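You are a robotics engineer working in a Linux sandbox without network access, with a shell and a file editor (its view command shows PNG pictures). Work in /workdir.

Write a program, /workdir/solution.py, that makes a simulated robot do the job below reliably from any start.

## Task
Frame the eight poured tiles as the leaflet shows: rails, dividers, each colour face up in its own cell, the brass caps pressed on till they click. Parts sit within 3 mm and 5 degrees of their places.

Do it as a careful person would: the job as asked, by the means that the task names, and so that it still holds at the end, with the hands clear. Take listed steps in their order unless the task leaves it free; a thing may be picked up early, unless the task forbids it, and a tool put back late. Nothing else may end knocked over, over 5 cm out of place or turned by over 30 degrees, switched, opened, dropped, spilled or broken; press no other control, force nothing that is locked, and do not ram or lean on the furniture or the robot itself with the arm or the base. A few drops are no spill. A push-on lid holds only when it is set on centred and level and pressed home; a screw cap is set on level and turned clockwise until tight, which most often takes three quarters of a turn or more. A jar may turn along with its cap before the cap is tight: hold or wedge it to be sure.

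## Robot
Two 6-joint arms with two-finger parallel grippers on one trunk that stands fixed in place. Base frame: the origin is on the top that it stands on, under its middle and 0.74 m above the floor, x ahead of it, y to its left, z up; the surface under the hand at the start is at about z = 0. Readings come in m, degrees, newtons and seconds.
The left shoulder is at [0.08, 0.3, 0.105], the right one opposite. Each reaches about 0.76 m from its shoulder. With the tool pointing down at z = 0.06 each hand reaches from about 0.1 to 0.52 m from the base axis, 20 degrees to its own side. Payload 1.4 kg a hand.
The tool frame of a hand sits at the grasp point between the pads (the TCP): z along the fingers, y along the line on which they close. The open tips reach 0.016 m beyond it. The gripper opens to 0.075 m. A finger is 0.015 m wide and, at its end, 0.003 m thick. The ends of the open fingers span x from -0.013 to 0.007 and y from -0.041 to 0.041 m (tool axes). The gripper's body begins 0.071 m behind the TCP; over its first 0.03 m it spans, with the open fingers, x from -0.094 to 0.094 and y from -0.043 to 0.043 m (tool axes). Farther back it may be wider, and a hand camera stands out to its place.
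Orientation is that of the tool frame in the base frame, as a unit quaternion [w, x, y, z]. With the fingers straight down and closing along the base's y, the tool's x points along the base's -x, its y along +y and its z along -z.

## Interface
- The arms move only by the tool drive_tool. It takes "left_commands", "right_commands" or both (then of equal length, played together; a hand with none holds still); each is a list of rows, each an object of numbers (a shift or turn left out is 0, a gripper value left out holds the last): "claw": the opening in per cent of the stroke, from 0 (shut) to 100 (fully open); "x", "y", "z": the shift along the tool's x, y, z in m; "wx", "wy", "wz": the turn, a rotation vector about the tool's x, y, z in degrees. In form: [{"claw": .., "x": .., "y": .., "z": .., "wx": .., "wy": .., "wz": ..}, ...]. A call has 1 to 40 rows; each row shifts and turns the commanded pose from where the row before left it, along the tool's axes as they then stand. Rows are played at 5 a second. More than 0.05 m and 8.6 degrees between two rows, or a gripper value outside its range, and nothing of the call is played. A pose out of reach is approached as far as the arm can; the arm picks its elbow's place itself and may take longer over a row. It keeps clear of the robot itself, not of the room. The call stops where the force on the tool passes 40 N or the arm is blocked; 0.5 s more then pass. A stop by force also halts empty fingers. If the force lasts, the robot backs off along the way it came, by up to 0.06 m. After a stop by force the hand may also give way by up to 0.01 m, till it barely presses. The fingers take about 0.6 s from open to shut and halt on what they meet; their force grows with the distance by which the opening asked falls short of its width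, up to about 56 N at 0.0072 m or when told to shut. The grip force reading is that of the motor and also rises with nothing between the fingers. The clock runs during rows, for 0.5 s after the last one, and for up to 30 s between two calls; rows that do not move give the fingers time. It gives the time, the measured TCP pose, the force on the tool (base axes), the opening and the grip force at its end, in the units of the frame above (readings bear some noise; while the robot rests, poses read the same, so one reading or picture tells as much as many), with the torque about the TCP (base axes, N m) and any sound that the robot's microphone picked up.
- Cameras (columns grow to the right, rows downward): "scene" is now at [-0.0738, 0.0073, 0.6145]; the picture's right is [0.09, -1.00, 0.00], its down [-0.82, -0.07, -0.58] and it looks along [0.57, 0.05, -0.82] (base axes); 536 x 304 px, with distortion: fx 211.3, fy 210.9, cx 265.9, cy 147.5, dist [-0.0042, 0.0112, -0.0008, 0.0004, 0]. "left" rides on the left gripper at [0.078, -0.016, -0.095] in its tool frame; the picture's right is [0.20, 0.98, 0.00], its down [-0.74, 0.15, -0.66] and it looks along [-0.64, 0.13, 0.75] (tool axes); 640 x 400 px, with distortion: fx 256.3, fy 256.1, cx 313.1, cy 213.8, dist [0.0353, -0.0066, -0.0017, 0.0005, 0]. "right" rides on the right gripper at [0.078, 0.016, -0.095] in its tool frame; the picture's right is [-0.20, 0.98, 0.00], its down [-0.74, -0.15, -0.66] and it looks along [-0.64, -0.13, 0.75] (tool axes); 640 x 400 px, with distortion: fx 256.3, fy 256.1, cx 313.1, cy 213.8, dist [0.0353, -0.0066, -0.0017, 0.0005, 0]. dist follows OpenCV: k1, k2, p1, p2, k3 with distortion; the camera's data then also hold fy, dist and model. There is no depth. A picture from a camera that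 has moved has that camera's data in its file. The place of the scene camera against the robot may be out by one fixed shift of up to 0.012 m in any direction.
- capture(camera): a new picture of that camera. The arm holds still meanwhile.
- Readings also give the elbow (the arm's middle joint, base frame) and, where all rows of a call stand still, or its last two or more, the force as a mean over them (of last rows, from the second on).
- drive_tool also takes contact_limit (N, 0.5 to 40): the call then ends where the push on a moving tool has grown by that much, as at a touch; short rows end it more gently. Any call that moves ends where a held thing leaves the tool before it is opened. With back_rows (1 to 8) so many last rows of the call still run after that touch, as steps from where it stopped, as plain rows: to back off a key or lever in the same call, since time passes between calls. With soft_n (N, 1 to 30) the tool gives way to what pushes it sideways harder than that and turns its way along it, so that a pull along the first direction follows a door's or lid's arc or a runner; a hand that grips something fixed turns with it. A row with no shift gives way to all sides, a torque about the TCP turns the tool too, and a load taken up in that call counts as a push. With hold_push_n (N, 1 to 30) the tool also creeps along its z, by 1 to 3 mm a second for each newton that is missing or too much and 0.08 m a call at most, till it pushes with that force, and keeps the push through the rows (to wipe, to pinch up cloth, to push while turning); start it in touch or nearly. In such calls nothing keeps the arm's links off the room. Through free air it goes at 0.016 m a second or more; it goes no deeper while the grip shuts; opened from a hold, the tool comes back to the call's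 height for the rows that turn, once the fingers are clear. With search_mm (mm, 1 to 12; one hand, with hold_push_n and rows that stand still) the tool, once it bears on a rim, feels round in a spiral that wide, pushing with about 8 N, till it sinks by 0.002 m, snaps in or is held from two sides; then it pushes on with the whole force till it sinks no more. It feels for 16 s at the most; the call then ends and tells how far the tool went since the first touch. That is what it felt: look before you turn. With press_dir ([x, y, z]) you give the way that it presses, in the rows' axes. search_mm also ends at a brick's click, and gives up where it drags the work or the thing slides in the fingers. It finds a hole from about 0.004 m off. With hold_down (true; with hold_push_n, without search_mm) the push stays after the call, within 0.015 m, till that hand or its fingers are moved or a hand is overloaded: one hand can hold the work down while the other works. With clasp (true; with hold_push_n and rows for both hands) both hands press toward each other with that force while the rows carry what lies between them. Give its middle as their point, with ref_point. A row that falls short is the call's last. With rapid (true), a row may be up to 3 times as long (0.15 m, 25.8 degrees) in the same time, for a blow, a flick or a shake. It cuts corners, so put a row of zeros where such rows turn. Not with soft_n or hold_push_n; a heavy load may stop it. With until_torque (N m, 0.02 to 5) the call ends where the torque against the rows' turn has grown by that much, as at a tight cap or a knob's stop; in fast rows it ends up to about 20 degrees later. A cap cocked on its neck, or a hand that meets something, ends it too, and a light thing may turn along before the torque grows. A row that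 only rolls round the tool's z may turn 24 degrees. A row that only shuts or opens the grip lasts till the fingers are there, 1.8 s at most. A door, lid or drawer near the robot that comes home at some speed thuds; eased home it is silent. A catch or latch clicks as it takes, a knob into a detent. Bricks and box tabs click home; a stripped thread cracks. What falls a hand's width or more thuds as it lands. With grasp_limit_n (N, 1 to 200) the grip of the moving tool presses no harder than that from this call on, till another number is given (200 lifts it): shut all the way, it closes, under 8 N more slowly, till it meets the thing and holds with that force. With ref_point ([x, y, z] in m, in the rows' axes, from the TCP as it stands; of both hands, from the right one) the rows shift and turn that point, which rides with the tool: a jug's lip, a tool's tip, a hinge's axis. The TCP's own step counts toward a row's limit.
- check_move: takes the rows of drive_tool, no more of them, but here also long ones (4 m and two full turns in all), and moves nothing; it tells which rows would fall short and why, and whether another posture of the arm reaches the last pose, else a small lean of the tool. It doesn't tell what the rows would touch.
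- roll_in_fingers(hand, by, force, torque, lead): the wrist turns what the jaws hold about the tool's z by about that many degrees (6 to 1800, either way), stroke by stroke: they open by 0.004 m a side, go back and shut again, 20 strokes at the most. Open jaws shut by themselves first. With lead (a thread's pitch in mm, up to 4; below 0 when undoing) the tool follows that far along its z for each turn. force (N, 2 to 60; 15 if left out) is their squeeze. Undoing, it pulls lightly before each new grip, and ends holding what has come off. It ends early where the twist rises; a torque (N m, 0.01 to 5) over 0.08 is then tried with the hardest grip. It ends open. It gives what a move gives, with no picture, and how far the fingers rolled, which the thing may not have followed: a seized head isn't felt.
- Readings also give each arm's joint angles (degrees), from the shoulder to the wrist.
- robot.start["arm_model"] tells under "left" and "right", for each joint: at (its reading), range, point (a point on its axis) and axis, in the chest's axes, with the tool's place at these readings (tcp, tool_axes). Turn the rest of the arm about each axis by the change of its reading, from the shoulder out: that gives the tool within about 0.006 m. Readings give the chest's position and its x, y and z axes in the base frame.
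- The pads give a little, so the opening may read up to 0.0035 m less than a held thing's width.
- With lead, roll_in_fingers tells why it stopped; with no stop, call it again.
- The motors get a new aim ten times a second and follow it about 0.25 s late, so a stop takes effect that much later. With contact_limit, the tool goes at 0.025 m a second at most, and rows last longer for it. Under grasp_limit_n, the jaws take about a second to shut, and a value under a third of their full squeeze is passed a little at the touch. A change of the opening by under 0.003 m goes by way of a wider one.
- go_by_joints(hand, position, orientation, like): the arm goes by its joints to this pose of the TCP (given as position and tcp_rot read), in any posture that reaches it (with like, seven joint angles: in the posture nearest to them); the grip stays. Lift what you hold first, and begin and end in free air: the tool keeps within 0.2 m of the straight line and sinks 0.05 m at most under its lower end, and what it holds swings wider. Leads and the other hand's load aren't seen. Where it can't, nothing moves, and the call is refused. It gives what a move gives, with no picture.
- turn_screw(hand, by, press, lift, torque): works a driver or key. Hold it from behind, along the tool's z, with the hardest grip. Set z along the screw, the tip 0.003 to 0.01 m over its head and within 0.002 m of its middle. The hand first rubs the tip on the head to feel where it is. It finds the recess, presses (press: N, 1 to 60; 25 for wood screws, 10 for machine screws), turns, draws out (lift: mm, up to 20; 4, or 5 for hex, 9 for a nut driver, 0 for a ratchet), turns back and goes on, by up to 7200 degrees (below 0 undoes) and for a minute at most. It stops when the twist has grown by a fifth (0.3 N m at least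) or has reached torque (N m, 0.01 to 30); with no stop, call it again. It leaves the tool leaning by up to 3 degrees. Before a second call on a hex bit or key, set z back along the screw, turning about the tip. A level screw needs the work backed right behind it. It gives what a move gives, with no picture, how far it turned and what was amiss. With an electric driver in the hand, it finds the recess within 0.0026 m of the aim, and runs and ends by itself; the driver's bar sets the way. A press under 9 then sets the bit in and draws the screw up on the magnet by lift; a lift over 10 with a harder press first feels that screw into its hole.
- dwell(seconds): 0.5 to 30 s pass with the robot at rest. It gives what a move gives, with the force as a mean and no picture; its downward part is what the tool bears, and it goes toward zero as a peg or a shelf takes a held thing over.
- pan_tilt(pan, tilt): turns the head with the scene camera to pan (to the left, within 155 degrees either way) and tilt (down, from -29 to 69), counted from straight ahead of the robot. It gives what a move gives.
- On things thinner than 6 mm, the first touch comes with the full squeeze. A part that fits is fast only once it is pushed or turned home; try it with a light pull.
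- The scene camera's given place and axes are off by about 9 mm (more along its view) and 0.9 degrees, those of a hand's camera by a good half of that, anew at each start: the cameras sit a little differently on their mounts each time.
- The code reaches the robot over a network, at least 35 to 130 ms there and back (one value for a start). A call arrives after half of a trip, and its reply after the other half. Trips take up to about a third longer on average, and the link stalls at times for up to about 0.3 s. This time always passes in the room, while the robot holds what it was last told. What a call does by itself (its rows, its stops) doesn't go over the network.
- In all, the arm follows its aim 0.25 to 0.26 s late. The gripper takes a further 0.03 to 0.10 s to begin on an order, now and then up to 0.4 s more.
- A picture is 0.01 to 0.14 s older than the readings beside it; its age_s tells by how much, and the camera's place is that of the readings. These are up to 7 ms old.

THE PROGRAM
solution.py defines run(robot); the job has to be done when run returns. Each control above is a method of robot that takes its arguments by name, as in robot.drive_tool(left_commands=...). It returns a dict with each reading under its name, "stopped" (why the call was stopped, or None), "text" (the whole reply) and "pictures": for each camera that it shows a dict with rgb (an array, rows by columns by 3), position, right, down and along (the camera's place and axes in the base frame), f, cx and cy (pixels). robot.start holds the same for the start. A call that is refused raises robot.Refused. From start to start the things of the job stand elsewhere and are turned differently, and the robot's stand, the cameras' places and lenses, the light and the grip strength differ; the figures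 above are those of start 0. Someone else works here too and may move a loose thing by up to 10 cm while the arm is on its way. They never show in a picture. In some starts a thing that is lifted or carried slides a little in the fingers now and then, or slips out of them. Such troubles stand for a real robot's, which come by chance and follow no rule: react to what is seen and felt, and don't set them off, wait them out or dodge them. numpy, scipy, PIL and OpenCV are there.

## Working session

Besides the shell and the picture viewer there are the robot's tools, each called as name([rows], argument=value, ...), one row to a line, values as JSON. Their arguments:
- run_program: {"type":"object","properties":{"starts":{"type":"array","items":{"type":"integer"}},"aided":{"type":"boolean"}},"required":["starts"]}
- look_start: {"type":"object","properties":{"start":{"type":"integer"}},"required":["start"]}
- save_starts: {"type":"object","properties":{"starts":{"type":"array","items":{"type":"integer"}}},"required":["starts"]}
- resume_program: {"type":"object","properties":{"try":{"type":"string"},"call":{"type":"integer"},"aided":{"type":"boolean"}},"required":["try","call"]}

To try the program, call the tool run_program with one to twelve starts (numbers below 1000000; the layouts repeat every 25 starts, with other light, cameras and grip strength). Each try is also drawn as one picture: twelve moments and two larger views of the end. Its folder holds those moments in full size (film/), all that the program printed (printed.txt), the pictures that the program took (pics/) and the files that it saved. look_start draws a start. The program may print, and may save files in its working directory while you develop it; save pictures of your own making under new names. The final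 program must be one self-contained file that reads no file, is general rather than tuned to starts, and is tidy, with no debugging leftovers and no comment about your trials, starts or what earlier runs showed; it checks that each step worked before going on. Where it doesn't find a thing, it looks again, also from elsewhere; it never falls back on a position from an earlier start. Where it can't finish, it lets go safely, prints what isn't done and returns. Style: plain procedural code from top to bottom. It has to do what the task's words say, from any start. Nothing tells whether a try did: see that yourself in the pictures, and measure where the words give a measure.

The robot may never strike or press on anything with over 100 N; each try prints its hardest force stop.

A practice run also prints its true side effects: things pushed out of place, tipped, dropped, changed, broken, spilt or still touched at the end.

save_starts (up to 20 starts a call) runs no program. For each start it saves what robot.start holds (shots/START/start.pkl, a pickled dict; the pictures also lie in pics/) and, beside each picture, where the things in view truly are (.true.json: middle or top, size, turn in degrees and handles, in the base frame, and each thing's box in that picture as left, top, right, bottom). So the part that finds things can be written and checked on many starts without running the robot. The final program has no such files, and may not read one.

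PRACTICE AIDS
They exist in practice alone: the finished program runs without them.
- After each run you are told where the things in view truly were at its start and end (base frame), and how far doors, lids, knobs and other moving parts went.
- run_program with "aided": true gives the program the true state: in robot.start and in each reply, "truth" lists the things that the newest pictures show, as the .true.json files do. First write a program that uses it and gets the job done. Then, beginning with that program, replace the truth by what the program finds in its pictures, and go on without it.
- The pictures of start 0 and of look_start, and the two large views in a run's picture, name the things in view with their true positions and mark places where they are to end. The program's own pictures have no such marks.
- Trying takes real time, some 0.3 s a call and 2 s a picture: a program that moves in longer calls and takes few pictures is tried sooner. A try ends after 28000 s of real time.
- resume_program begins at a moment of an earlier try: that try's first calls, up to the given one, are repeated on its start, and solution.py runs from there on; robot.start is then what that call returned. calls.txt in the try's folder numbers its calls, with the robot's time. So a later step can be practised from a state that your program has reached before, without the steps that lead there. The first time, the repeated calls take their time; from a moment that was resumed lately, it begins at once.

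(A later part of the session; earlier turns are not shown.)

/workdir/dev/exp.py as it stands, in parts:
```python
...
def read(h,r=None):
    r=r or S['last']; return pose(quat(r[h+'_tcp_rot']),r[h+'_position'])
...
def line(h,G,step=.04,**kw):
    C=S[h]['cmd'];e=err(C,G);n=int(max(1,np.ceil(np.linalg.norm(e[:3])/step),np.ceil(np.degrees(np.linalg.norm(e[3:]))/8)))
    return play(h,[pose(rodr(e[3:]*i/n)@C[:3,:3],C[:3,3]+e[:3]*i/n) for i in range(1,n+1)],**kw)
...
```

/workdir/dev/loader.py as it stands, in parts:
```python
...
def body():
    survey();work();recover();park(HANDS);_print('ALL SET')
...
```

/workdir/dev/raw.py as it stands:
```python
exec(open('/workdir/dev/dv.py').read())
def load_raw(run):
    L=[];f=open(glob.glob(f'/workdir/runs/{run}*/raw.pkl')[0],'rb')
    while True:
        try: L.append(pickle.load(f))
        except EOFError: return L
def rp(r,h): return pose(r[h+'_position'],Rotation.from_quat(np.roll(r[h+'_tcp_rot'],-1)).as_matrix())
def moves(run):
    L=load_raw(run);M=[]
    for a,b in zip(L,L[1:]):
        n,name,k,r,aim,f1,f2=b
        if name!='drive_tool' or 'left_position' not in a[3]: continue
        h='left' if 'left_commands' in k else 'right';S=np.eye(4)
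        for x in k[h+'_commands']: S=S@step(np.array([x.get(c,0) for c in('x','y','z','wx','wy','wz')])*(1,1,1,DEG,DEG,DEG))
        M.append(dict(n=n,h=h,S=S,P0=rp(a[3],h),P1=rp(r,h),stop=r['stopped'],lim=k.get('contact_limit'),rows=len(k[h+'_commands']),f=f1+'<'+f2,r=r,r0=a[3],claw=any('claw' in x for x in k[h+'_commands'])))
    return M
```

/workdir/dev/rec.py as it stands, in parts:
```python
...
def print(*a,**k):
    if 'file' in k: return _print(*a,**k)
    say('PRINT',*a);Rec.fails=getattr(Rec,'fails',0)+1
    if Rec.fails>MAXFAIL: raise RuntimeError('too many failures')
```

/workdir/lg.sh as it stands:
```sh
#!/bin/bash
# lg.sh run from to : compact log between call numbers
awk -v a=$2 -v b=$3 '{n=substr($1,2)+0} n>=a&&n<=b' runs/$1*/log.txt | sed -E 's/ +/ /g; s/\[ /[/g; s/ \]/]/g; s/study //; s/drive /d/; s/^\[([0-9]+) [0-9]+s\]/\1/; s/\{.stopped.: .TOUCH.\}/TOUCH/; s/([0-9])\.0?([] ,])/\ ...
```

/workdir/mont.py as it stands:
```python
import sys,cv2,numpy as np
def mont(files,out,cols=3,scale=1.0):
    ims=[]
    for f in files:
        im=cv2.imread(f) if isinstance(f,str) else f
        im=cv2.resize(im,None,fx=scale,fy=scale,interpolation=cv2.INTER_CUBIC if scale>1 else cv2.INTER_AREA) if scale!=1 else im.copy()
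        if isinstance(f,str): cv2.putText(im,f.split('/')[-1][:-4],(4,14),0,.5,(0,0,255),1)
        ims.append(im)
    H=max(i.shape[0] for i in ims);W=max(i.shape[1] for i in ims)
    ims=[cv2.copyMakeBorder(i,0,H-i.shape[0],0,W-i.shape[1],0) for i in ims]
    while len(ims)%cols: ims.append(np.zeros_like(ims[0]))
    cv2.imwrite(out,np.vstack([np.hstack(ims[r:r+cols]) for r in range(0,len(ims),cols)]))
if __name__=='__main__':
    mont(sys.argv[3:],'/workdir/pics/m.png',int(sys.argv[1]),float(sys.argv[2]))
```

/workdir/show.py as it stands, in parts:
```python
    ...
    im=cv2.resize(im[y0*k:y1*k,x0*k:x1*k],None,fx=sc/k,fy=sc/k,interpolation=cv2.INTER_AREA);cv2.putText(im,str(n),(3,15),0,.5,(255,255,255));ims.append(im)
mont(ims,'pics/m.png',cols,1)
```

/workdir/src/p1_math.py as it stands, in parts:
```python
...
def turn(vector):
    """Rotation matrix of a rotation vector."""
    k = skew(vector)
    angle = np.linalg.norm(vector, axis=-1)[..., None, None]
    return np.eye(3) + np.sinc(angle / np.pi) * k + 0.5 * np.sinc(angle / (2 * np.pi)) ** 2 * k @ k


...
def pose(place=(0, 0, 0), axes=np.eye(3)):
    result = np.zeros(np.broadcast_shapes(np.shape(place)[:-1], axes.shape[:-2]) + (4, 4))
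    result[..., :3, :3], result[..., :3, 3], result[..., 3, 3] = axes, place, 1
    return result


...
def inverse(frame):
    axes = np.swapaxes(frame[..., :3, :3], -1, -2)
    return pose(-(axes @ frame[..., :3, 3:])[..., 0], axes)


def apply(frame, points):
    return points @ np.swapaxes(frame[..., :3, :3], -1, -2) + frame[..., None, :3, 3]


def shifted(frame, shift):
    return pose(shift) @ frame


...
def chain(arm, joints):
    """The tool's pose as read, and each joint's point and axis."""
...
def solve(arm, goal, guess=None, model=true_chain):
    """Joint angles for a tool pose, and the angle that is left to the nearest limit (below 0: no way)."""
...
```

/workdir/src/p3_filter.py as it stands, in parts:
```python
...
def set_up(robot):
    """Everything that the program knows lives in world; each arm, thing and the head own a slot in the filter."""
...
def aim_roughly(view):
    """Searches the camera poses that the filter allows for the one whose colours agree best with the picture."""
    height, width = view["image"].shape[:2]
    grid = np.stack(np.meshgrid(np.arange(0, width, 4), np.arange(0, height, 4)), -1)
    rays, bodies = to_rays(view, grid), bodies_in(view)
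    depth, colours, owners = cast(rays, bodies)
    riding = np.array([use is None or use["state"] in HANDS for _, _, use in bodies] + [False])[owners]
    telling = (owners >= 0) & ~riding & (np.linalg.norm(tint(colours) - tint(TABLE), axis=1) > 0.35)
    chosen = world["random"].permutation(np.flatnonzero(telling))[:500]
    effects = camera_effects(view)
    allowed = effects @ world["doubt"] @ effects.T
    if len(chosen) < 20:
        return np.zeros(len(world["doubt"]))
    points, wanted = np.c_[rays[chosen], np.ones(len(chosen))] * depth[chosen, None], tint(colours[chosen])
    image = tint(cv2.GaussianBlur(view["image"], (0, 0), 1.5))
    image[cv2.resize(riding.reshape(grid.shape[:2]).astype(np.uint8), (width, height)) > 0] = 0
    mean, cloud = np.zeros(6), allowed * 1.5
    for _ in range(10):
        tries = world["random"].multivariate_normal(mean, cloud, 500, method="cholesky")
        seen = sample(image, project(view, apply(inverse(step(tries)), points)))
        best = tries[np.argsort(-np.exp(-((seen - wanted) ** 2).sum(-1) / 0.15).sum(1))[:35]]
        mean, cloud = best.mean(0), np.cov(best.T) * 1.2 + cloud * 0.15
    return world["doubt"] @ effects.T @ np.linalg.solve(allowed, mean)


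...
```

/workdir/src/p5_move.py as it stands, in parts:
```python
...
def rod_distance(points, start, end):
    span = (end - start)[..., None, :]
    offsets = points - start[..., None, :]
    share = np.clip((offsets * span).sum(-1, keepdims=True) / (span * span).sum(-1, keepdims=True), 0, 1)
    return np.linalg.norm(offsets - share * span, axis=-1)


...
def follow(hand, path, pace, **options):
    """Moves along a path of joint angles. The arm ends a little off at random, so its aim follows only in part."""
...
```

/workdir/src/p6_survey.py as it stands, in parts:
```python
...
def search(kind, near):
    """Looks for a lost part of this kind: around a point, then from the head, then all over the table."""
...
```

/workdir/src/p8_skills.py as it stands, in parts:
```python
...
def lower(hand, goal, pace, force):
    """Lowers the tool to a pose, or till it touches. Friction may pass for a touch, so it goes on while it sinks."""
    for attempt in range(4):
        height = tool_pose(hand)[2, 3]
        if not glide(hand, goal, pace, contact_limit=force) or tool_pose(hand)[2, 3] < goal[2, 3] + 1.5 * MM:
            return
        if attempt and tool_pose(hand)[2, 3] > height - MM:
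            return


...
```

```bash
cd /workdir; ./lg.sh 019_start102 108 166 130 | grep -v "cam "; ./lg.sh 019_start104 536 596 130| grep -v "cam "; ./lg.sh 019_start106 340 366 190; cat t3.py; python3 t3.py 019_start102 117 128
```

```text
111 SITS True 107 0.94 0.93 0.74 [0.4 0.7 0.1 0 -0 0] true z 19 t0
111 === BRING short rail [0 -133]
111 plan short rail [156 -415] r c0.6 p25 
113 dr 13 473.5 F [-0.9, -1.2, 1.4] op 0.044 {'right hand out of reach, approached as far as the arm can': "row 13 (row 13: the ar
116 dr 2 37.7 F [0.9, -0.5, 1.1] op 0.0331 {'right hand out of reach, approached as far as the arm can': "row 1 (row 1: the arm wo
118 dr 3 40.3 F [0.5, -0.4, 0.4] op 0.0331 {'right hand out of reach, approached as far as the arm can': "row 1 (row 1: the arm wo
119 dr 12 51.4 12 F [1.1, 0.4, 0.9] op 0.0331 {'right hand out of reach, approached as far as the arm can': "row 1 (row 1: the arm
119 PRINT Trying again: the fingers did not get down around the short rail
119 === BRING short rail [0 -133]
119 plan short rail [156 -415] r c0.8 p10 
124 dr 2 34.7 F [0.1, -0.2, 1] op 0.0328 {'right hand out of reach, approached as far as the arm can': "row 1 (row 1: the arm woul
126 dr 2 26.2 F [0.9, -0.2, 0] op 0.0328 {'right hand out of reach, approached as far as the arm can': "row 1 (row 1: the arm woul
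127 dr 9 37.7 12 F [0.8, -0.4, 1.1] op 0.0328 {'right hand out of reach, approached as far as the arm can': "row 1 (row 1: the arm
127 PRINT Trying again: the fingers did not get down around the short rail
128 === BRING short rail [0 -133]
128 plan short rail [156 -415] r c0.9 p-5 
133 dr 2 36.4 F [-0.1, 0.2, 0] op 0.0329 {'right hand out of reach, approached as far as the arm can': "row 2 (row 2: the arm woul
135 dr 1 8 F [-0.4, -0.1, 1.1] op 0.0329 {'right hand out of reach, approached as far as the arm can': "row 1 (row 1: the arm woul
136 dr 5 19.4 12 F [-0.2, -0.1, 0.2] op 0.0329 {'right hand out of reach, approached as far as the arm can': "row 1 (row 1: the ar
136 PRINT Trying again: the fingers did not get down around the short rail
137 === BRING short rail [0 -133]
137 plan short rail [156 -415] r c1.7 p40 
145 dr 3 11.8 12 F [0.1, -0.2, 0.1] op 0.0331 {'right hand out of reach, approached as far as the arm can': "row 1 (row 1: the arm
145 PRINT Trying again: the fingers did not get down around the short rail
146 === BRING short rail [0 -133]
146 plan short rail [156 -415] r c3.2 p40 
148 dr 1 7.6 F [1.1, 0.7, -1.8] op 0.044 {'right hand out of reach, approached as far as the arm can': "row 1 (row 1: the arm woul
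154 dr 3 11.4 12 F [0.3, 0.9, 0.9] op 0.0329 {'right hand out of reach, approached as far as the arm can': "row 1 (row 1: the arm 
154 PRINT Trying again: the fingers did not get down around the short rail
155 === BRING short rail [0 -133]
155 plan short rail [155 -415] rR c3.6 p10 [147 -433 6]
163 dr 3 12.2 12 F [0.1, 0.6, 1.4] op 0.033 
164 pinch [29.7 -0.4 7.6] op [0.0751, 0.021]
538 SITS True 64 0.97 0.9 0.93 [-0.3 -1 -0 -0 -0 0.4] true z 23 t0
538 === BRING pink [-32 -32]
538 plan pink [131 174] l c0.4 p25 
543 dl 2 38.7 F [-0.1, -0.1, 1.3] op 0.0606 {'left hand out of reach, approached as far as the arm can': "row 2 (row 2: the arm wo
545 dl 1 11.2 F [-1.6, -0.1, -0.5] op 0.0606 {'left hand out of reach, approached as far as the arm can': "row 1 (row 1: the arm w
546 dl 4 17.5 12 F [-1.7, 1, -1.5] op 0.0606 {'left hand out of reach, approached as far as the arm can': "row 1 (row 1: the arm w
546 PRINT Trying again: the fingers did not get down around the pink
547 === BRING pink [-32 -32]
547 plan pink [130 174] r c0.5 p20 
553 dr 2 39.4 F [-0.5, -0.7, -0.8] op 0.061 {'right hand out of reach, approached as far as the arm can': "row 2 (row 2: the arm w
555 dr 2 21.5 F [-0.9, -0.9, -0.5] op 0.061 {'right hand out of reach, approached as far as the arm can': "row 1 (row 1: the arm w
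556 dr 7 30.3 12 F [-0.1, 3.4, 1.6] op 0.061 {'right hand out of reach, approached as far as the arm can': "row 1 (row 1: the arm 
556 PRINT Trying again: the fingers did not get down around the pink
557 === BRING pink [-32 -32]
557 plan pink [131 175] r c0.1 p15 
562 dr 2 40.2 F [1, 6.3, 1.8] op 0.0607 {'right hand out of reach, approached as far as the arm can': "row 2 (row 2: the arm would
564 dr 2 24.1 F [-0.1, -2.4, -0.7] op 0.0607 {'right hand out of reach, approached as far as the arm can': "row 1 (row 1: the arm 
565 dr 8 34.2 12 F [-0.6, -2.6, -1.3] op 0.0607 {'right hand out of reach, approached as far as the arm can': "row 1 (row 1: the a
565 PRINT Trying again: the fingers did not get down around the pink
565 === BRING pink [-32 -32]
565 plan pink [131 175] r c0.6 p30 
570 dr 2 36.7 F [0.4, 4.6, 0.4] op 0.0608 {'right hand out of reach, approached as far as the arm can': "row 2 (row 2: the arm wou
572 dr 2 18.6 F [0.6, 0, 0.2] op 0.0608 {'right hand out of reach, approached as far as the arm can': "row 1 (row 1: the arm would
573 dr 6 26.9 12 F [0.2, -0.4, 0.2] op 0.0608 {'right hand out of reach, approached as far as the arm can': "row 1 (row 1: the arm
573 PRINT Trying again: the fingers did not get down around the pink
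574 === BRING pink [-32 -32]
574 plan pink [130 175] l c1.1 p25 
580 dl 2 39.4 F [-0.6, 2.2, -1.7] op 0.0608 {'left hand out of reach, approached as far as the arm can': "row 2 (row 2: the arm wo
582 dl 2 16.4 F [-0.5, 0.3, 0.6] op 0.0608 {'left hand out of reach, approached as far as the arm can': "row 1 (row 1: the arm wou
583 dl 6 25.1 12 F [-0.8, 1.1, -0.1] op 0.0608 {'left hand out of reach, approached as far as the arm can': "row 1 (row 1: the arm
583 PRINT Trying again: the fingers did not get down around the pink
584 === BRING pink [-32 -32]
584 plan pink [131 175] r c2 p44 
594 dr 2 8.8 12 F [0.3, 0.2, 1.4] op 0.0606 
595 pinch [6.1 -0.3 21.2] op [0.0608, 0.0486]
340 r 0.90 cam 0.4 held 9:0.78:0.67 slid [0 0.1 0.1] off [0.4 -0.6 0.2 -0.1 0.3 0.1] true z 18 t0 
345 r 0.95 cam 0.6 
345 SITS True 84 0.99 0.96 0.92 [0.7 -0.4 -0 -0 0 0.1] true z 18 t0
345 === BRING short divider [0 -64]
345 plan short divider [251 -347] r c3.1 p20 
348 r 0.98 cam 0.4 
350 dr 2 38.2 F [-0.6, -1.2, 0.1] op 0.0228 {'right hand out of reach, approached as far as the arm can': "row 1 (row 1: the arm would meet the robot's body; short by 0.015 m and 0 degrees)"
351 r 0.98 cam 0.2 
352 dr 3 37.7 F [0.5, -1, 0.7] op 0.0228 {'right hand out of reach, approached as far as the arm can': "row 1 (row 1: the arm would meet the robot's body; short by 0.012 m and 0 degrees)"}
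353 dr 11 46.9 12 F [0.8, 0.1, 1.3] op 0.0228 {'right hand out of reach, approached as far as the arm can': "row 1 (row 1: the arm would meet the robot's body; short by 0.005 m and 0 degrees
353 PRINT Trying again: the fingers did not get down around the short divider
353 === BRING short divider [0 -64]
353 plan short divider [251 -347] r c3.7 p44 
355 dr 4 30.6 F [-0.2, -0.7, -0.7] op 0.0345 {'right hand out of reach, approached as far as the arm can': "row 3 (row 3: the arm would meet the robot's body; short by 0.015 m and 5 degrees)
356 dr 3 31.8 F [0.2, -0.1, 1.3] op 0.0345 {'right hand out of reach, approached as far as the arm can': "row 1 (row 1: the arm would meet the robot's body; short by 0.013 m and 6 degrees)"}
356 PRINT Trying again: no clear way for the right arm
356 === BRING short divider [0 -64]
356 plan short divider [251 -347] rR c5.9 p34 r10 [201 -284 5]
358 dr 2 31.7 F [0.2, 0.1, 0.3] op 0.0345 {'right hand out of reach, approached as far as the arm can': "row 1 (row 1: the arm would meet the robot's body; short by 0.017 m and 5 degrees)"}
359 dr 2 31.6 F [-0.1, -0.8, 0] op 0.0345 {'right hand out of reach, approached as far as the arm can': "row 1 (row 1: the arm would meet the robot's body; short by 0.016 m and 5 degrees)"}
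360 dr 2 31.6 F [-0.3, 0.7, 0.4] op 0.0345 {'right hand out of reach, approached as far as the arm can': "row 1 (row 1: the arm would meet the robot's body; short by 0.016 m and 5 degrees)"}
360 PRINT Trying again: the right arm did not get to its place
360 === BRING short divider [0 -64]
360 plan short divider [251 -347] rR c6.2 p10 r-10 [259 -268 5]
363 r 0.89 cam 0.1 
366 r 0.78 cam 0.2 
exec(open('dev/raw.py').read())
for m in moves(sys.argv[1]):
    if int(sys.argv[2])<=m['n']<=int(sys.argv[3]):
        c=gap(m['P0'],m['P0']@m['S'])/spread(1,1);d=gap(m['P0'],m['P1'])/spread(1,1)
        print(m['n'],m['h'][0],m['rows'],m['lim'] or '-','T' if m['stop'] else ' ',np.round(c[:3],1),np.round((d-c)[:3],1),np.round((d-c)[3:],1),np.round(m['P1'][:3,3]*1000,1),m['r'][m['h']+'_contact_force'])
118 r 3 -   [ -6.1  -1.6 -39.8] [ 6.1  1.6 39.8] [-0.5 -0.4  1.2] [ 137.6 -417.1   73.3] [0.5, -0.4, 0.4]
119 r 12 12   [ -6.3  -1.8 -51. ] [ 6.3  1.8 50.9] [-0.5 -0.4  1.2] [ 137.6 -417.1   73.2] [1.1, 0.4, 0.9]
120 r 2 -   [0. 0. 0.] [ 0.4  1.1 -0.6] [ 0.1 -0.   0.1] [ 138.  -416.    72.6] [-1.0, -1.0, 0.2]
121 r 3 -   [-0.9 -1.1 -2.4] [ 0.6  0.1 -0.6] [-0.1  0.2  0.2] [ 137.7 -417.    69.6] [-0.6, 1.4, -0.6]
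123 r 2 -   [0. 0. 0.] [0.1 0.1 0. ] [-0.  -0.1  0. ] [ 137.8 -416.9   69.6] [-1.1, 0.0, -0.6]
124 r 2 -   [ -1.7  -1.9 -34.7] [ 0.7  0.9 23.4] [0.1 0.1 0. ] [ 136.8 -417.9   58.3] [0.1, -0.2, 1.0]
126 r 2 -   [ -1.   -1.2 -26.1] [ 1.1  1.2 26.2] [-0.  -0.   0.2] [ 136.9 -417.9   58.4] [0.9, -0.2, 0.0]
127 r 9 12   [ -1.3  -1.4 -37.6] [ 1.3  1.4 37.6] [-0.  -0.   0.2] [ 136.9 -417.9   58.4] [0.8, -0.4, 1.1]
128 r 2 -   [ 0.4  0.6 30. ] [-0.2  0.  -0.4] [0.1 0.1 0. ] [ 137.1 -417.3   88. ] [0.1, -0.4, -1.9]
```

```bash
cd /workdir; cat dev/raw.py; cat > solution.py <<'EOF'
exec(open('/workdir/dev/dv.py').read())
def run(robot):
    set_up(robot);rng=np.random.default_rng(1);out=[]
    for hand in HANDS:
        follow(hand, np.radians([[0, 0, 70, 80, 90, 0]]), 1)
    follow('left',np.radians([[-100, 0, 70, 80, 90, 0]]),1);follow('left',[PARK],1)
    hand='right';arm=world[hand];r=world['reply']
    P0=pose(r[hand+'_position'],Rotation.from_quat(np.roll(r[hand+'_tcp_rot'],-1)).as_matrix())
    foot=arm['points'][0]*(1,1,0);t0=time.time()
    while len(out)<900:
        p=np.array([rng.uniform(.0,.32),rng.uniform(-.6,.3),0.005])
        way=(p-foot)*(1,1,0);way/=np.linalg.norm(way)
        A=turn(Z*(np.arctan2(way[1],way[0])+rng.uniform(-120,120)*DEG))@turn(Y*-rng.uniform(-15,48)*DEG)@DOWN
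        G=pose(p,A);j,room=solve(arm,np.stack([G,shifted(G,Z*.06),shifted(G,Z*.13)]),None,chain)
        if room.min()<1*DEG: continue
        mid=arm['joints'].copy();mid[0]=j[2,0];mid[5]=j[2,5]
        F=[P0]+list(chain(arm,np.linspace(arm['joints'],mid,4)[1:])[0])+[shifted(G,Z*.13),G]
        F=np.array(F);st=gap(np.eye(4),inverse(F[:-1])@F[1:])/(1,1,1,DEG,DEG,DEG)
        rows=[dict(zip(("x","y","z","wx","wy","wz"),row.tolist())) for row in st]
        try: rep=robot.check_move(right_commands=rows)
        except robot.Refused as e: print(e);continue
        out.append((G,j[0],rep['text']))
        if len(out)<4: print(rep['text'][:400])
    pickle.dump((arm,out),open('body.pkl','wb'));print(time.time()-t0)
EOF
```

```text
exec(open('/workdir/dev/dv.py').read())
def load_raw(run):
    L=[];f=open(glob.glob(f'/workdir/runs/{run}*/raw.pkl')[0],'rb')
    while True:
        try: L.append(pickle.load(f))
        except EOFError: return L
def rp(r,h): return pose(r[h+'_position'],Rotation.from_quat(np.roll(r[h+'_tcp_rot'],-1)).as_matrix())
def moves(run):
    L=load_raw(run);M=[]
    for a,b in zip(L,L[1:]):
        n,name,k,r,aim,f1,f2=b
        if name!='drive_tool' or 'left_position' not in a[3]: continue
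        h='left' if 'left_commands' in k else 'right';S=np.eye(4)
        for x in k[h+'_commands']: S=S@step(np.array([x.get(c,0) for c in('x','y','z','wx','wy','wz')])*(1,1,1,DEG,DEG,DEG))
        M.append(dict(n=n,h=h,S=S,P0=rp(a[3],h),P1=rp(r,h),stop=r['stopped'],lim=k.get('contact_limit'),rows=len(k[h+'_commands']),f=f1+'<'+f2,r=r,r0=a[3],claw=any('claw' in x for x in k[h+'_commands'])))
    return M
```

run_program(starts=[100], aided=true)

```text
start 100: the program ran to its end; ended at 151 s after 904 calls; force stops 0; side effects: none; picture: runs/020_start100/film.png
truly, at the start (base frame, m): long frame rail middle [0.497, 0.035, 0.006], turned -89.0 degrees; short frame rail middle [0.295, -0.173, 0.006], turned -3.0 degrees; long frame rail middle [0.17, 0.032, 0.006], turned 75.0 degrees; short frame rail middle [0.285, -0.236, 0.006], turned 9.0 degrees; long divider middle [0.343, -0.285, 0.005], turned 0.0 degrees; short divider middle [0.411, -0.212, 0.005], turned -99.0 degrees; short divider middle [0.577, -0.308, 0.005], turned 64.0 degrees; short divider middle [0.442, -0.348, 0.005], turned -9.0 degrees; teal poured tile middle [0.199, 0.361, 0.01], turned 114.0 degrees; gold poured tile middle [0.272, 0.451, 0.01], turned 80.0 degrees; cream poured tile middle [0.499, 0.243, 0.01], turned 92.0 degrees; green poured tile middle [0.251, 0.245, 0.01], turned -167.0 degrees; blue poured tile middle [0.581, 0.399, 0.01], turned -179.0 degrees; purple poured tile middle [0.464, 0.356, 0.01], turned 129.0 degrees; pink poured tile middle [0.175, 0.246, 0.01], turned -6.0 degrees; red poured tile middle [0.358, 0.282, 0.01], turned -170.0 degrees
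truly, at the end (base frame, m): long frame rail middle [0.497, 0.035, 0.006], turned -89.0 degrees; short frame rail middle [0.295, -0.173, 0.006], turned -3.0 degrees; long frame rail middle [0.17, 0.032, 0.006], turned 75.0 degrees; short frame rail middle [0.285, -0.236, 0.006], turned 9.0 degrees; long divider middle [0.343, -0.285, 0.005], turned 0.0 degrees; short divider middle [0.411, -0.212, 0.005], turned -99.0 degrees; short divider middle [0.577, -0.308, 0.005], turned 64.0 degrees; short divider middle [0.442, -0.348, 0.005], turned -9.0 degrees; teal poured tile middle [0.199, 0.361, 0.01], turned 114.0 degrees; gold poured tile middle [0.272, 0.451, 0.01], turned 80.0 degrees; cream poured tile middle [0.499, 0.243, 0.01], turned 92.0 degrees; green poured tile middle [0.251, 0.245, 0.01], turned -167.0 degrees; blue poured tile middle [0.581, 0.399, 0.01], turned -179.0 degrees; purple poured tile middle [0.464, 0.356, 0.01], turned 129.0 degrees; pink poured tile middle [0.175, 0.246, 0.01], turned -6.0 degrees; red poured tile middle [0.358, 0.282, 0.01], turned -170.0 degrees
every row is in reach
every row is in reach
right hand would fall short: row 4, 5 (row 4: the arm would meet the robot's body; short by 0.011 m and 1.0 degrees; another posture of the arm reaches the last pose)
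379.4841425418854
```

```bash
cd /workdir; export OPENBLAS_NUM_THREADS=1; cat > t.py <<'EOF'
exec(open('dev/dv.py').read())
import re,collections
arm,out=pickle.load(open('runs/020_start100/body.pkl','rb'))
print(collections.Counter(re.sub(r'short by.*?degrees','',o[2]) for o in out).most_common(12))
im=np.full((700,1400,3),255,np.uint8)
def px(p): return (int(500-p[1]*1400),int(560-p[0]*1400))
for G,j,t in out:
    m=re.search(r'short: row ([\d, ]+) \(row \d+: (.*?); short by ([\d.]+)',t)
    c=(0,170,0) if not m else (0,0,255) if m.group(1).strip()=='5' and 'body' in m.group(2) else (200,0,200) if 'body' in m.group(2) else (200,200,0)
    a,b=px(G[:3,3]),px(G[:3,3]+G[:3,0]*.015);cv2.circle(im,a,3,c,-1);cv2.line(im,a,b,c)
cv2.circle(im,px(arm['points'][0]),8,(0,0,0),2);cv2.circle(im,px((0,0)),8,(0,0,0),2)
for x in (0,.1,.2,.3): cv2.line(im,px((x,1)),px((x,-1)),(200,200,200))
cv2.imwrite('pics/m.png',im);print(arm['points'],arm['axes'],arm['tool'])
EOF
python3 t.py
```

```text
[('every row is in reach', 622), ("right hand would fall short: row 5 (row 5: the arm would meet the robot's body; ; no clear posture reaches the last pose from here)", 39), ("right hand would fall short: row 4, 5 (row 4: the arm would meet the robot's body; ; no clear posture reaches the last pose from here)", 25), ("right hand would fall short: row 5 (row 5: the arm would meet the robot's body; ; another posture of the arm reaches the last pose)", 20), ("right hand would fall short: row 3, 4, 5 (row 3: the arm would meet the robot's body; ; no clear posture reaches the last pose from here)", 18), ("right hand would fall short: row 5 (row 5: the arm would meet the robot's body; ; no clear posture reaches the last pose from here; it does with the tool turned by [-4.0, 14.0, 0.0] degrees about the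 base axes)", 4), ('right hand would fall short: row 4, 5 (row 4: the arm would meet the other arm; ; no clear posture reaches the last pose from here)', 3), ("right hand would fall short: row 5 (row 5: the arm would meet the robot's body; ; no clear posture reaches the last pose from here; it does with the tool turned by [-15.0, -3.0, 0.0] degrees about the base axes)", 3), ("right hand would fall short: row 4, 5 (row 4: the arm would meet the robot's body; ; another posture of the arm reaches the last pose)", 2), ("right hand would fall short: row 3, 4, 5 (row 3: the arm would meet the robot's body; ; another posture of the arm reaches the last pose)", 2), ("right hand would fall short: row 5 (row 5: the arm would meet the robot's body; ; no clear posture reaches the last pose from here; it does with the tool turned by [9.0, 12.0, 0.0] degrees about the base axes)", 2), ("right hand would fall short: row 5 (row 5: the arm would meet the robot's body; ; no clear posture reaches the last pose from here; it does with the tool turned by [-7.0, -9.0, -10.0] degrees about the base axes)", 2)]
[[ 0.06 -0.3   0.06]
 [ 0.08 -0.3   0.1 ]
 [ 0.19 -0.3   0.34]
 [ 0.44 -0.3   0.37]
 [ 0.48 -0.3   0.3 ]
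 [ 0.44 -0.3   0.26]] [[ 0.    0.    1.  ]
 [-0.    1.    0.  ]
 [-0.    1.    0.  ]
 [-0.    1.    0.  ]
 [-1.   -0.   -0.01]
 [ 0.01  0.   -1.  ]] [[-1.    0.    0.01  0.4 ]
 [ 0.    1.    0.   -0.3 ]
 [-0.01  0.   -1.    0.13]
 [ 0.    0.    0.    1.  ]]
```

View /workdir/pics/m.png

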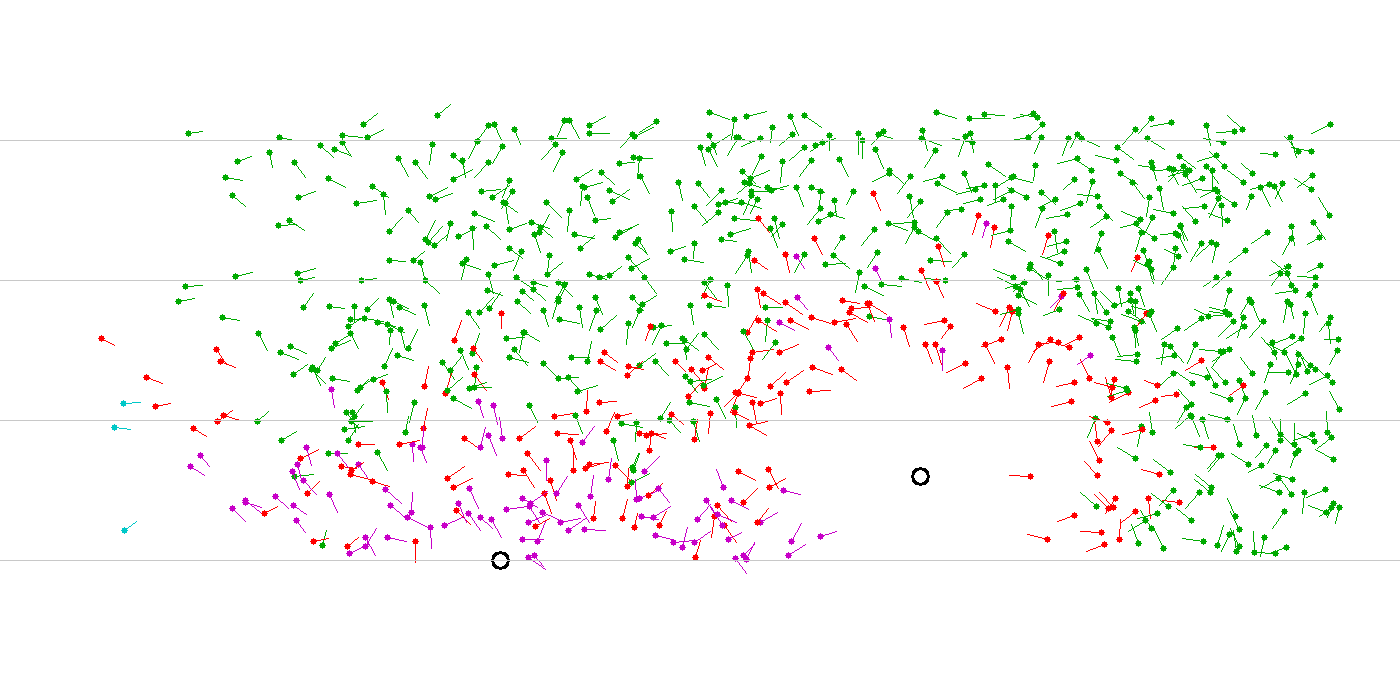

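```bash
cd /workdir; export OPENBLAS_NUM_THREADS=1; cat > t.py <<'EOF'
exec(open('dev/dv.py').read())
import re,collections
from scipy.optimize import least_squares
arm,out=pickle.load(open('runs/020_start100/body.pkl','rb'))
D=[]
for G,j,t in out:
    m=re.search(r'short: row ([\d, ]+) \(row \d+: (.*?); short by ([\d.]+)',t)
    if m and ('body' not in m.group(2) or not m.group(1).strip().endswith('5')): continue
    D.append((G,j,bool(m),float(m.group(3)) if m and m.group(1).strip()=='5' else np.nan))
G=np.array([d[0] for d in D]);J=np.array([d[1] for d in D]);Bk=np.array([d[2] for d in D]);S=np.array([d[3] for d in D])
print(len(D),Bk.sum(),np.nanpercentile(S,[10,50,90]))
_,links,_=chain(arm,J)
def box(P,lo,hi):
    b=np.maximum(lo-P,P-hi);return np.linalg.norm(np.maximum(b,0),axis=-1)+np.minimum(b.max(-1),0)
def dist(q,parts=False):
    q=q*MM
    balls=np.array([(q[0],0,q[1],q[2]),(q[3],q[4],q[5],q[6]),(q[7],0,q[8],q[9]),(-.043,0,-.14,q[19])])
    P=apply(G,balls[:,:3]);Q=P.copy();Q[...,1]=np.abs(Q[...,1])
    d=[rod_distance(Q,np.array([q[10],.3,0]),np.array([q[10],.3,q[11]]))-q[12],
       rod_distance(P,np.array([q[13],0,0]),np.array([q[13],0,.6]))-q[14],
       rod_distance(P,np.array([q[15],-.3,q[16]]),np.array([q[15],.3,q[16]]))-q[17],
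       rod_distance(P,links[:,1],links[:,2])-q[18]]
    d=np.array(d)-balls[:,3]
    return d if parts else d.min((0,2))
q0=np.array([-43,-100,45, 80,16,-95,25, -10,-30,25, 60,110,50, -20,40, 0,60,50,35,35.]);sg=np.full(20,20.);sg[[2,6,9]]=8
def res(q,w):
    d=dist(q)*1000;z=np.where(Bk,d,-d)/w
    r=np.sqrt(2*np.logaddexp(0,z));k=np.isfinite(S)
    return np.r_[r,(q-q0)/sg,(-d[k]-S[k]*1000)/40]
best=None
rng=np.random.default_rng(0)
for it in range(8):
    q=q0+rng.normal(size=20)*10*(it>0)
    for w in (8,4,2): s=least_squares(res,q,args=(w,),max_nfev=40);q=s.x
    d=dist(q);print(round(s.cost,1),'wrong',((d<0)!=Bk).sum(),np.round(q))
    if best is None or s.cost<best[0]: best=(s.cost,q)
q=best[1];d=dist(q);P=dist(q,True)
print(collections.Counter(np.unravel_index(P[:,i].argmin(),(4,4)) for i in np.flatnonzero(Bk)))
for i in np.flatnonzero((d<0)!=Bk): print(Bk[i],round(d[i]*1000),S[i],np.round(G[i,:3,3]*1000),np.round(G[i,:3,0],1),np.unravel_index(P[:,i].argmin(),(4,4)))
EOF
python3 t.py | sed 's/np.int64//g' | cut -c1-200 | head -60
```

```text
897 275 [0.01 0.06 0.11]
303.5 wrong 40 [ -37.  -89.   65.   74.   17. -131.    7.   13.  -57.   26.   39.  119.  101.   -4.   56.   -2.   65.   11.   35.   35.]
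359.0 wrong 44 [ -52. -107.   58.   79.   19. -131.    2.    8.  -44.   40.   44.  121.   98.   -8.   60.    5.   65.   24.   35.   60.]
304.0 wrong 43 [ -44.  -98.   66.   76.   18. -111.    9.    7.  -43.   24.   44.   83.   99.   -2.   51.   21.   44.   19.   35.   35.]
308.1 wrong 46 [ -36.  -84.   65.   67.   15. -135.   10.   11.  -25.   26.   41.  128.  101.   -3.   55.   -9.   25.   36.   35.   35.]
305.6 wrong 43 [ -41.  -95.   64.   76.   18. -116.    7.    4.  -46.   26.   43.   93.  100.   -5.   57.   17.   44.   20.   35.   35.]
307.4 wrong 45 [ -36.  -84.   65.   68.   15. -134.   10.   12.  -26.   27.   40.  126.  101.   -3.   55.  -12.   27.   32.   35.   35.]
302.5 wrong 42 [ -37.  -86.   65.   72.   16. -134.    8.  -10.  -30.   25.   41.  125.  100.   -5.   57.   -2.   72.    9.   35.   35.]
302.5 wrong 41 [ -37.  -86.   66.   72.   16. -135.    8.  -10.  -30.   25.   41.  126.  100.   -3.   55.   -2.   73.    9.   35.   35.]
Counter({((0), (1)): 89, ((0), (0)): 66, ((1), (0)): 63, ((2), (0)): 36, ((1), (1)): 20, ((2), (1)): 1})
False -5 nan [ 205. -257.    5.] [-0.9  0.2 -0.3] ((0), (1))
False -28 nan [ 10. 127.   5.] [ 0.7 -0.2 -0.7] ((2), (0))
False -20 nan [ 199. -375.    5.] [-0.4  0.6 -0.7] ((0), (0))
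False -11 nan [ 158. -130.    5.] [-0.5 -0.8 -0.3] ((0), (1))
False -3 nan [ 100. -121.    5.] [-0.5 -0.5 -0.7] ((0), (1))
True 0 0.038 [ 123. -146.    5.] [ 1.  -0.2  0. ] ((0), (0))
False -4 nan [  81. -500.    5.] [ 0.1  0.8 -0.6] ((0), (1))
False -13 nan [ 256. -239.    5.] [-0.7 -0.1 -0.7] ((0), (1))
True 11 0.012 [ 117. -135.    5.] [ 0.6 -0.6 -0.6] ((0), (0))
True 4 0.004 [ 148. -180.    5.] [ 0.1 -1.   0. ] ((0), (1))
False 0 nan [ 64. -96.   5.] [ 0.9 -0.3 -0.4] ((1), (0))
False 0 nan [ 174. -264.    5.] [-0.2 -1.   0.1] ((0), (0))
True 6 0.004 [ 173. -222.    5.] [-0.3 -0.9  0.2] ((0), (1))
True 3 0.011 [157.  32.   5.] [ 0.9 -0.3  0.1] ((1), (0))
True 3 0.037 [ 162. -177.    5.] [ 0.8 -0.5  0.3] ((0), (0))
False -2 nan [ 176. -370.    5.] [-1.  -0.2  0.1] ((0), (1))
False -8 nan [111. -21.   5.] [-0.8 -0.4 -0.4] ((1), (0))
False -2 nan [ 197. -272.    5.] [-0.1 -1.  -0.2] ((0), (0))
True 4 0.017 [ 152. -407.    5.] [ 0.3  1.  -0.1] ((0), (0))
False -7 nan [ 268. -354.    5.] [-0.8 -0.  -0.6] ((0), (1))
True 2 0.041 [ 105. -150.    5.] [-1.   0.1 -0.3] ((0), (0))
True 2 0.041 [  44. -463.    5.] [-1.  -0.1  0.2] ((0), (0))
False -2 nan [ 182. -150.    5.] [-0.1 -0.8 -0.6] ((0), (1))
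True 1 nan [ 80. 138.   5.] [-0.9 -0.2 -0.4] ((0), (0))
True 14 0.025 [142. -72.   5.] [-0.4 -0.7 -0.6] ((0), (1))
False -17 nan [ 55. -94.   5.] [ 0.4 -0.8 -0.3] ((1), (0))
False -8 nan [ 60. 147.   5.] [ 0.1 -0.9 -0.4] ((2), (0))
False -3 nan [ 103. -493.    5.] [-0.6  0.7 -0.3] ((0), (1))
True 1 0.072 [  39. -156.    5.] [-0.7 -0.7  0.1] ((2), (0))
True 5 0.018 [ 193. -184.    5.] [-0.9 -0.1 -0.5] ((0), (1))
True 2 0.031 [113. -71.   5.] [ 0.1 -0.8 -0.6] ((0), (1))
True 3 0.017 [ 238. -353.    5.] [-1.   0.2 -0.2] ((0), (1))
False -3 nan [ 161. -146.    5.] [-0.7 -0.7 -0.2] ((0), (1))
False -1 nan [ 199. -319.    5.] [0.1 1.  0. ] ((0), (0))
False -15 nan [ 101. -425.    5.] [-0.9  0.4  0.1] ((0), (1))
False -25 nan [  28. -461.    5.] [-0.5  0.8 -0.3] ((0), (1))
False -12 nan [ 179. -400.    5.] [-0.3  0.8 -0.6] ((0), (0))
True 8 0.017 [ 125. -531.    5.] [-0.5  0.7 -0.5] ((0), (1))
False -9 nan [  38. -426.    5.] [0.7 0.7 0. ] ((0), (0))
False -15 nan [ 179. -371.    5.] [-0.2  0.9 -0.5] ((0), (0))
False -16 nan [ 203. -392.    5.] [-0.9 -0.  -0.3] ((0), (1))
True 14 0.033 [148. -75.   5.] [-0.5 -0.6 -0.6] ((0), (1))
```

```bash
cd /workdir; export OPENBLAS_NUM_THREADS=1; python3 - <<'EOF'
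s=open('t.py').read()
a=s.index('def dist(');b=s.index('def res(')
s=s[:a]+'''def dist(q,parts=False):
    q=q*MM
    balls=np.array([(q[0],0,q[1],q[2]),(q[3],q[4],q[5],q[6]),(q[7],0,q[8],q[9]),(q[10],0,q[11],q[12])])
    P=apply(G,balls[:,:3]);Q=P.copy();Q[...,1]=np.abs(Q[...,1])
    d=[box(Q,np.array([q[13]-abs(q[14]),.3-abs(q[15]),-1]),np.array([q[13]+abs(q[14]),.3+abs(q[15]),q[16]]))-q[17],
       box(P,np.array([-1,-abs(q[18]),-1]),np.array([q[19],abs(q[18]),1]))-q[20],
       box(P,np.array([-1,-.3,-1]),np.array([q[21],.3,q[22]])),
       rod_distance(P,links[:,1],links[:,2])-q[23]]
    d=np.array(d)-balls[:,3]
    return d if parts else d.min((0,2))
q0=np.array([-43,-100,55, 80,16,-95,25, 0,-30,25, -50,-50,30,  60,40,60,80,30, 20,0,40, 0,40,45.]);sg=np.full(24,30.);sg[[2,6,9,12]]=10
'''+s[b:].replace('size=20','size=24').replace('range(8)','range(10)').replace('/40]','/80]')
open('t.py','w').write(s)
EOF
python3 t.py | sed 's/np.int64//g' | cut -c1-200 | head -50
```

```text
897 275 [0.01 0.06 0.11]
128.0 wrong 31 [ -31.  -81.   62.   76.   17. -125.   14.   -1.  -37.   22.  -57.  -59.   30.   70.    4.   81.   55.   31.   18.   19.   27.    9.   53.   59.]
128.4 wrong 27 [ -31.  -79.   63.   78.   17. -126.   14.    5.  -47.   23.  -53.  -54.   30.   68.    8.   79.   58.   29.   18.   24.   23.   -4.   74.   57.]
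129.2 wrong 27 [ -31.  -79.   63.   83.   20. -121.   11.   -2.  -30.   23.  -47.  -58.   30.   67.    3.   69.   38.   47.   17.   22.   25.   -3.   72.   56.]
128.4 wrong 27 [ -32.  -79.   62.   78.   17. -125.   13.    2.  -38.   25.  -46.  -53.   30.   66.    9.   79.   56.   31.   18.   24.   24.   -3.   74.   58.]
130.4 wrong 27 [ -31.  -79.   63.   82.   19. -123.   11.   -1.  -36.   23.  -56.  -61.   30.   66.    3.   69.   42.   45.   13.   18.   30.   -4.   74.   56.]
129.7 wrong 32 [ -32.  -79.   62.   77.   17. -125.   13.    0.  -30.   25.  -52.  -54.   30.   66.    7.   77.   55.   34.  -13.   15.   34.    8.   55.   59.]
209.8 wrong 40 [ -35.  -87.   66.   75.   17. -122.   11.   14.  -28.   26.  -57.  -80.   33.   56.    0.   23.  100.   73.   17.   13.   31.    1.   74.   45.]
121.8 wrong 26 [ -35.  -79.   63.   77.   18. -126.   14.   -0.  -35.   24.  -51.  -58.   30.   66.    3.   75.   50.   39.   19.   18.   27.  -22.   68.   57.]
128.4 wrong 26 [ -32.  -79.   62.   78.   17. -125.   13.    1.  -30.   25.  -49.  -51.   30.   66.    9.   79.   56.   31.   18.   24.   23.   -3.   74.   58.]
129.3 wrong 32 [ -32.  -80.   62.   76.   17. -126.   14.    0.  -35.   26.  -52.  -54.   29.   67.   11.   81.   58.   28.  -14.   15.   33.    8.   55.   58.]
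Counter({((0), (0)): 79, ((1), (0)): 64, ((3), (1)): 46, ((0), (1)): 28, ((1), (1)): 23, ((2), (0)): 14, ((3), (0)): 13, ((2), (1)): 7, ((0), (2)): 1})
True 4 0.014 [ 47. 138.   5.] [ 0.6 -0.6 -0.6] ((0), (0))
False -5 nan [137.  17.   5.] [-1.   0.1 -0.2] ((1), (1))
False -1 nan [ 10. 127.   5.] [ 0.7 -0.2 -0.7] ((2), (0))
False -8 nan [ 199. -375.    5.] [-0.4  0.6 -0.7] ((3), (0))
False -3 nan [ 158. -130.    5.] [-0.5 -0.8 -0.3] ((0), (1))
False -8 nan [ 100. -121.    5.] [-0.5 -0.5 -0.7] ((0), (0))
False -9 nan [ 256. -239.    5.] [-0.7 -0.1 -0.7] ((0), (1))
True 4 0.012 [ 117. -135.    5.] [ 0.6 -0.6 -0.6] ((0), (0))
True 7 0.004 [ 148. -180.    5.] [ 0.1 -1.   0. ] ((3), (1))
True 1 0.004 [ 173. -222.    5.] [-0.3 -0.9  0.2] ((3), (1))
True 9 0.011 [157.  32.   5.] [ 0.9 -0.3  0.1] ((1), (0))
True 3 nan [ 47. 122.   5.] [-0.9 -0.4 -0.3] ((0), (0))
False -1 nan [111. -21.   5.] [-0.8 -0.4 -0.4] ((1), (0))
False -6 nan [ 99. 173.   5.] [ 0.5 -0.5 -0.7] ((0), (0))
False -13 nan [ 55. -94.   5.] [ 0.4 -0.8 -0.3] ((1), (0))
False -2 nan [ 217. -238.    5.] [-0.6 -0.8 -0.1] ((3), (1))
False -12 nan [ 60. 147.   5.] [ 0.1 -0.9 -0.4] ((0), (0))
True 0 0.022 [ 119. -449.    5.] [-0.4  0.9  0.1] ((3), (1))
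False -8 nan [ 86. 156.   5.] [ 0.4 -0.7 -0.6] ((0), (0))
True 1 0.013 [ 23. -96.   5.] [ 0.7 -0.2 -0.7] ((1), (0))
True 1 0.012 [82. 72.  5.] [ 0.2 -1.  -0.2] ((1), (0))
False -5 nan [  38. -426.    5.] [0.7 0.7 0. ] ((0), (0))
False -5 nan [ 179. -371.    5.] [-0.2  0.9 -0.5] ((3), (0))
False -6 nan [ 203. -392.    5.] [-0.9 -0.  -0.3] ((3), (1))
True 2 0.019 [  25. -114.    5.] [ 0.6 -0.3 -0.7] ((0), (0))
True 1 0.074 [ 244. -185.    5.] [-0.6 -0.5 -0.6] ((3), (1))
```

```bash
cd /workdir; export OPENBLAS_NUM_THREADS=1; python3 - <<'EOF'
s=open('t.py').read()
a=s.index('def dist(');b=s.index('def res(')
s=s[:a]+'''def dist(q,parts=False):
    q=q*MM
    balls=np.array([(q[0],0,q[1],q[2]),(q[3],q[4],q[5],q[6]),(q[7],0,q[8],q[9]),(q[10],0,q[11],q[12])])
    P=apply(G,balls[:,:3]);Q=P.copy();Q[...,1]=np.abs(Q[...,1])
    d=[rod_distance(Q,np.array([q[13],.3-q[14],q[15]]),np.array([q[13],.3+q[14],q[15]]))-q[16],
       rod_distance(P,np.array([q[17],0,0]),np.array([q[17],0,.6]))-q[18],
       P[...,0]*0+1,
       rod_distance(P,links[:,1],links[:,2])-q[19]]
    d=np.array(d)-balls[:,3]
    return d if parts else d.min((0,2))
q0=np.array([-33,-79,63, 77,16,-125,14, 0,-35,24, -51,-58,30,  66,72,45,42, 0,48,57.]);sg=np.full(20,30.);sg[[2,6,9,12]]=10
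'''+s[b:].replace('size=24','size=20').replace('range(10)','range(4)')
open('t.py','w').write(s)
EOF
python3 t.py | sed 's/np.int64//g' | cut -c1-200 | awk 'NR<6{print;next}{printf "%s %s; ",$1,$2}'; echo; ./lg.sh 019_start103 160 256 150 | grep -v "cam " | head -50;  ./lg.sh 019_start105 425 456 150
```

```text
897 275 [0.01 0.06 0.11]
140.9 wrong 36 [ -37.  -85.   68.   84.   21. -126.   11.   -1.  -35.   23.  -51.  -58.   30.   68.   74.   46.   42.   -8.   56.   55.]
141.4 wrong 37 [ -36.  -82.   67.   84.   21. -126.   10.   -0.  -35.   24.  -51.  -58.   30.   67.   71.   46.   44.   -8.   56.   55.]
141.0 wrong 36 [ -37.  -85.   68.   84.   21. -126.   11.   -1.  -35.   23.  -51.  -58.   30.   68.   74.   47.   42.   -8.   56.   55.]
140.9 wrong 35 [ -37.  -84.   68.   84.   21. -125.   11.   -2.  -35.   22.  -51.  -58.   30.   68.   73.   46.   43.   -8.   56.   55.]
Counter({((0), (0)):; False -4; True 2; False -12; False -2; False -11; False -13; True 2; True 8; False -1; True 1; True 4; True 1; True 1; False -1; False -6; False -1; False -7; True 1; True 3; False -17; False -2; False -13; True 7; False -9; False 0; False -3; True 0; True 16; False -4; False -8; True 2; False -3; True 1; True 1; True 1; 
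160 SITS True 78 0.97 0.94 0.9 [0.3 0 0 -0 0 0] true z 19 t0
160 === BRING cap [69 133]
160 plan cap [362 -173] l c1 p30 
169 dl 3 12.3 12 F [-2.2, 3.3, 0.6] op 0.0269 
169 PRINT Trying again: the fingers did not get down around the cap
170 === BRING cap [69 133]
170 plan cap [362 -173] l c0.7 p30 
178 dl 3 12.5 12 F [-0.8, 0.7, 1.7] op 0.0266 
179 pinch [1.2 -0.1 15.1] op [0.0149, 0.0747]
186 dl 6 14.9 6 F [-3.8, 1.6, 0.1] op 0.0149 TOUCH
187 dl 2 5.1 6 F [-2.6, 0.9, -0.1] op 0.0149 TOUCH
189 dl 10 21.8 14 F [-1.8, 0.3, -0.7] op 0.0149 {'stopped': 'TOUCH', 'heard': 'snap'}
193 SITS True 16 0.56 0.5 0.56 [0.5 0.1 0 -0 0 -0.2] 
193 === BRING cap [69 -133]
193 plan cap [544 -275] r c0.6 p15 
202 dr 3 12.1 12 F [5.8, 0.8, 0.4] op 0.0266 
203 pinch [2.1 1.4 14.7] op [0.0751, 0.0149]
210 dr 6 14.7 6 F [1.4, 1.1, 2.9] op 0.0149 TOUCH
211 dr 2 3.9 6 F [-2.4, -0.9, -0.1] op 0.0149 TOUCH
213 dr 10 21.1 14 F [0, 0.9, 1.9] op 0.0149 {'stopped': 'TOUCH', 'heard': 'snap'}
217 SITS True 18 0.94 0.83 0.88 [0.6 0.3 0 0 0 0.1] 
217 === BRING cap [-69 133]
217 plan cap [569 -223] r c0.4 p25 
225 dr 3 12.4 12 F [-1.2, -0.7, 1.1] op 0.027 
226 pinch [0.1 -0.3 15.9] op [0.0751, 0.0149]
233 dr 5 13 6 F [-1.8, -3.9, -0.2] op 0.0149 TOUCH
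234 dr 2 5.4 6 F [-3, -5.5, -2.4] op 0.0149 TOUCH
235 dr 2 4.4 6 F [1.9, 6.4, 0.3] op 0.0149 TOUCH
237 dr 10 21.7 14 F [-1.3, -1.8, 0.4] op 0.0149 {'stopped': 'TOUCH', 'heard': 'snap'}
241 SITS True 17 0.82 0.78 0.81 [0.2 0.2 0 -0 -0 0.4] 
241 === BRING cap [-69 -133]
241 plan cap [715 -150] NONE 
241 PEER [714.79 -150.16 6.5]
243 plan cap [715 -150] NONE 
243 PEER [714.78 -150.14 6.51]
245 plan cap [715 -150] NONE 
245 PEER [714.79 -150.14 6.51]
249 plan cap [715 -150] NONE 
249 PEER [714.83 -150.14 6.51]
251 plan cap [715 -150] NONE 
251 PEER [714.84 -150.14 6.51]
254 PRINT Trying again: there is no way to take the cap
254 === BRING cap [-69 -133]
254 plan cap [715 -150] NONE 
254 PEER [714.92 -150.15 6.5]
256 plan cap [715 -150] NONE 
256 PEER [714.92 -150.15 6.5]
425 dl 3 8.9 12 F [-0.7, 0.2, 1.3] op 0.0609 
426 pinch [2.6 -0.2 20.8] op [0.0488, 0.0747]
428 l 0.93 cam 0.3 held 84:0.93:0.96 slid [0.3 -0.2 -0] ['cap:18:0.33']
430 l 0.95 cam 1.2 held 84:0.94:0.96 slid [0.4 -0.2 0.8] off [2.5 0.2 25.9 -0.2 0.6 -0.2] true z 50 t0 ['cream:47:0.49']
432 l 0.95 cam 0.9 held 84:0.93:0.96 slid [-0.1 0.1 0] off [-0.4 1 13 0.3 0.3 -0.3] true z 37 t0 
433 dl 7 16.8 6 F [-1.5, 0.7, -0.7] op 0.0488 TOUCH
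434 dl 2 4.9 6 F [1, 0.4, 1.2] op 0.0488 
435 l 0.94 cam 0.7 held 56:0.84:0.95 slid [-0.2 -0.2 -1.1] off [1 -0.3 -0.8 -0 -1 0] true z 23 t1 
439 l 0.97 cam 0.6 
439 SITS True 70 1 0.97 0.97 [-0.3 -0.8 -0 -0 -0 0.4] true z 23 t0
439 === BRING cream [32 -32]
439 plan cream [642 282] NONE 
439 PEER [641.78 282.27 10]
441 l 0.84 cam 0.6 
441 plan cream [642 282] NONE 
441 PEER [641.8 282.24 10]
445 r 0.88 cam 2.1 
445 plan cream [642 282] NONE 
445 PEER [641.82 282.25 10]
449 l 0.73 cam 1.5 
449 plan cream [642 282] NONE 
449 PEER [641.83 282.28 10]
451 l 0.89 cam 0.7 
451 plan cream [642 282] NONE 
451 PEER [641.77 282.23 10]
454 r 0.97 cam 1.4 
454 PRINT Trying again: there is no way to take the cream
454 === BRING cream [32 -32]
454 plan cream [642 282] NONE 
454 PEER [641.84 282.25 10]
```

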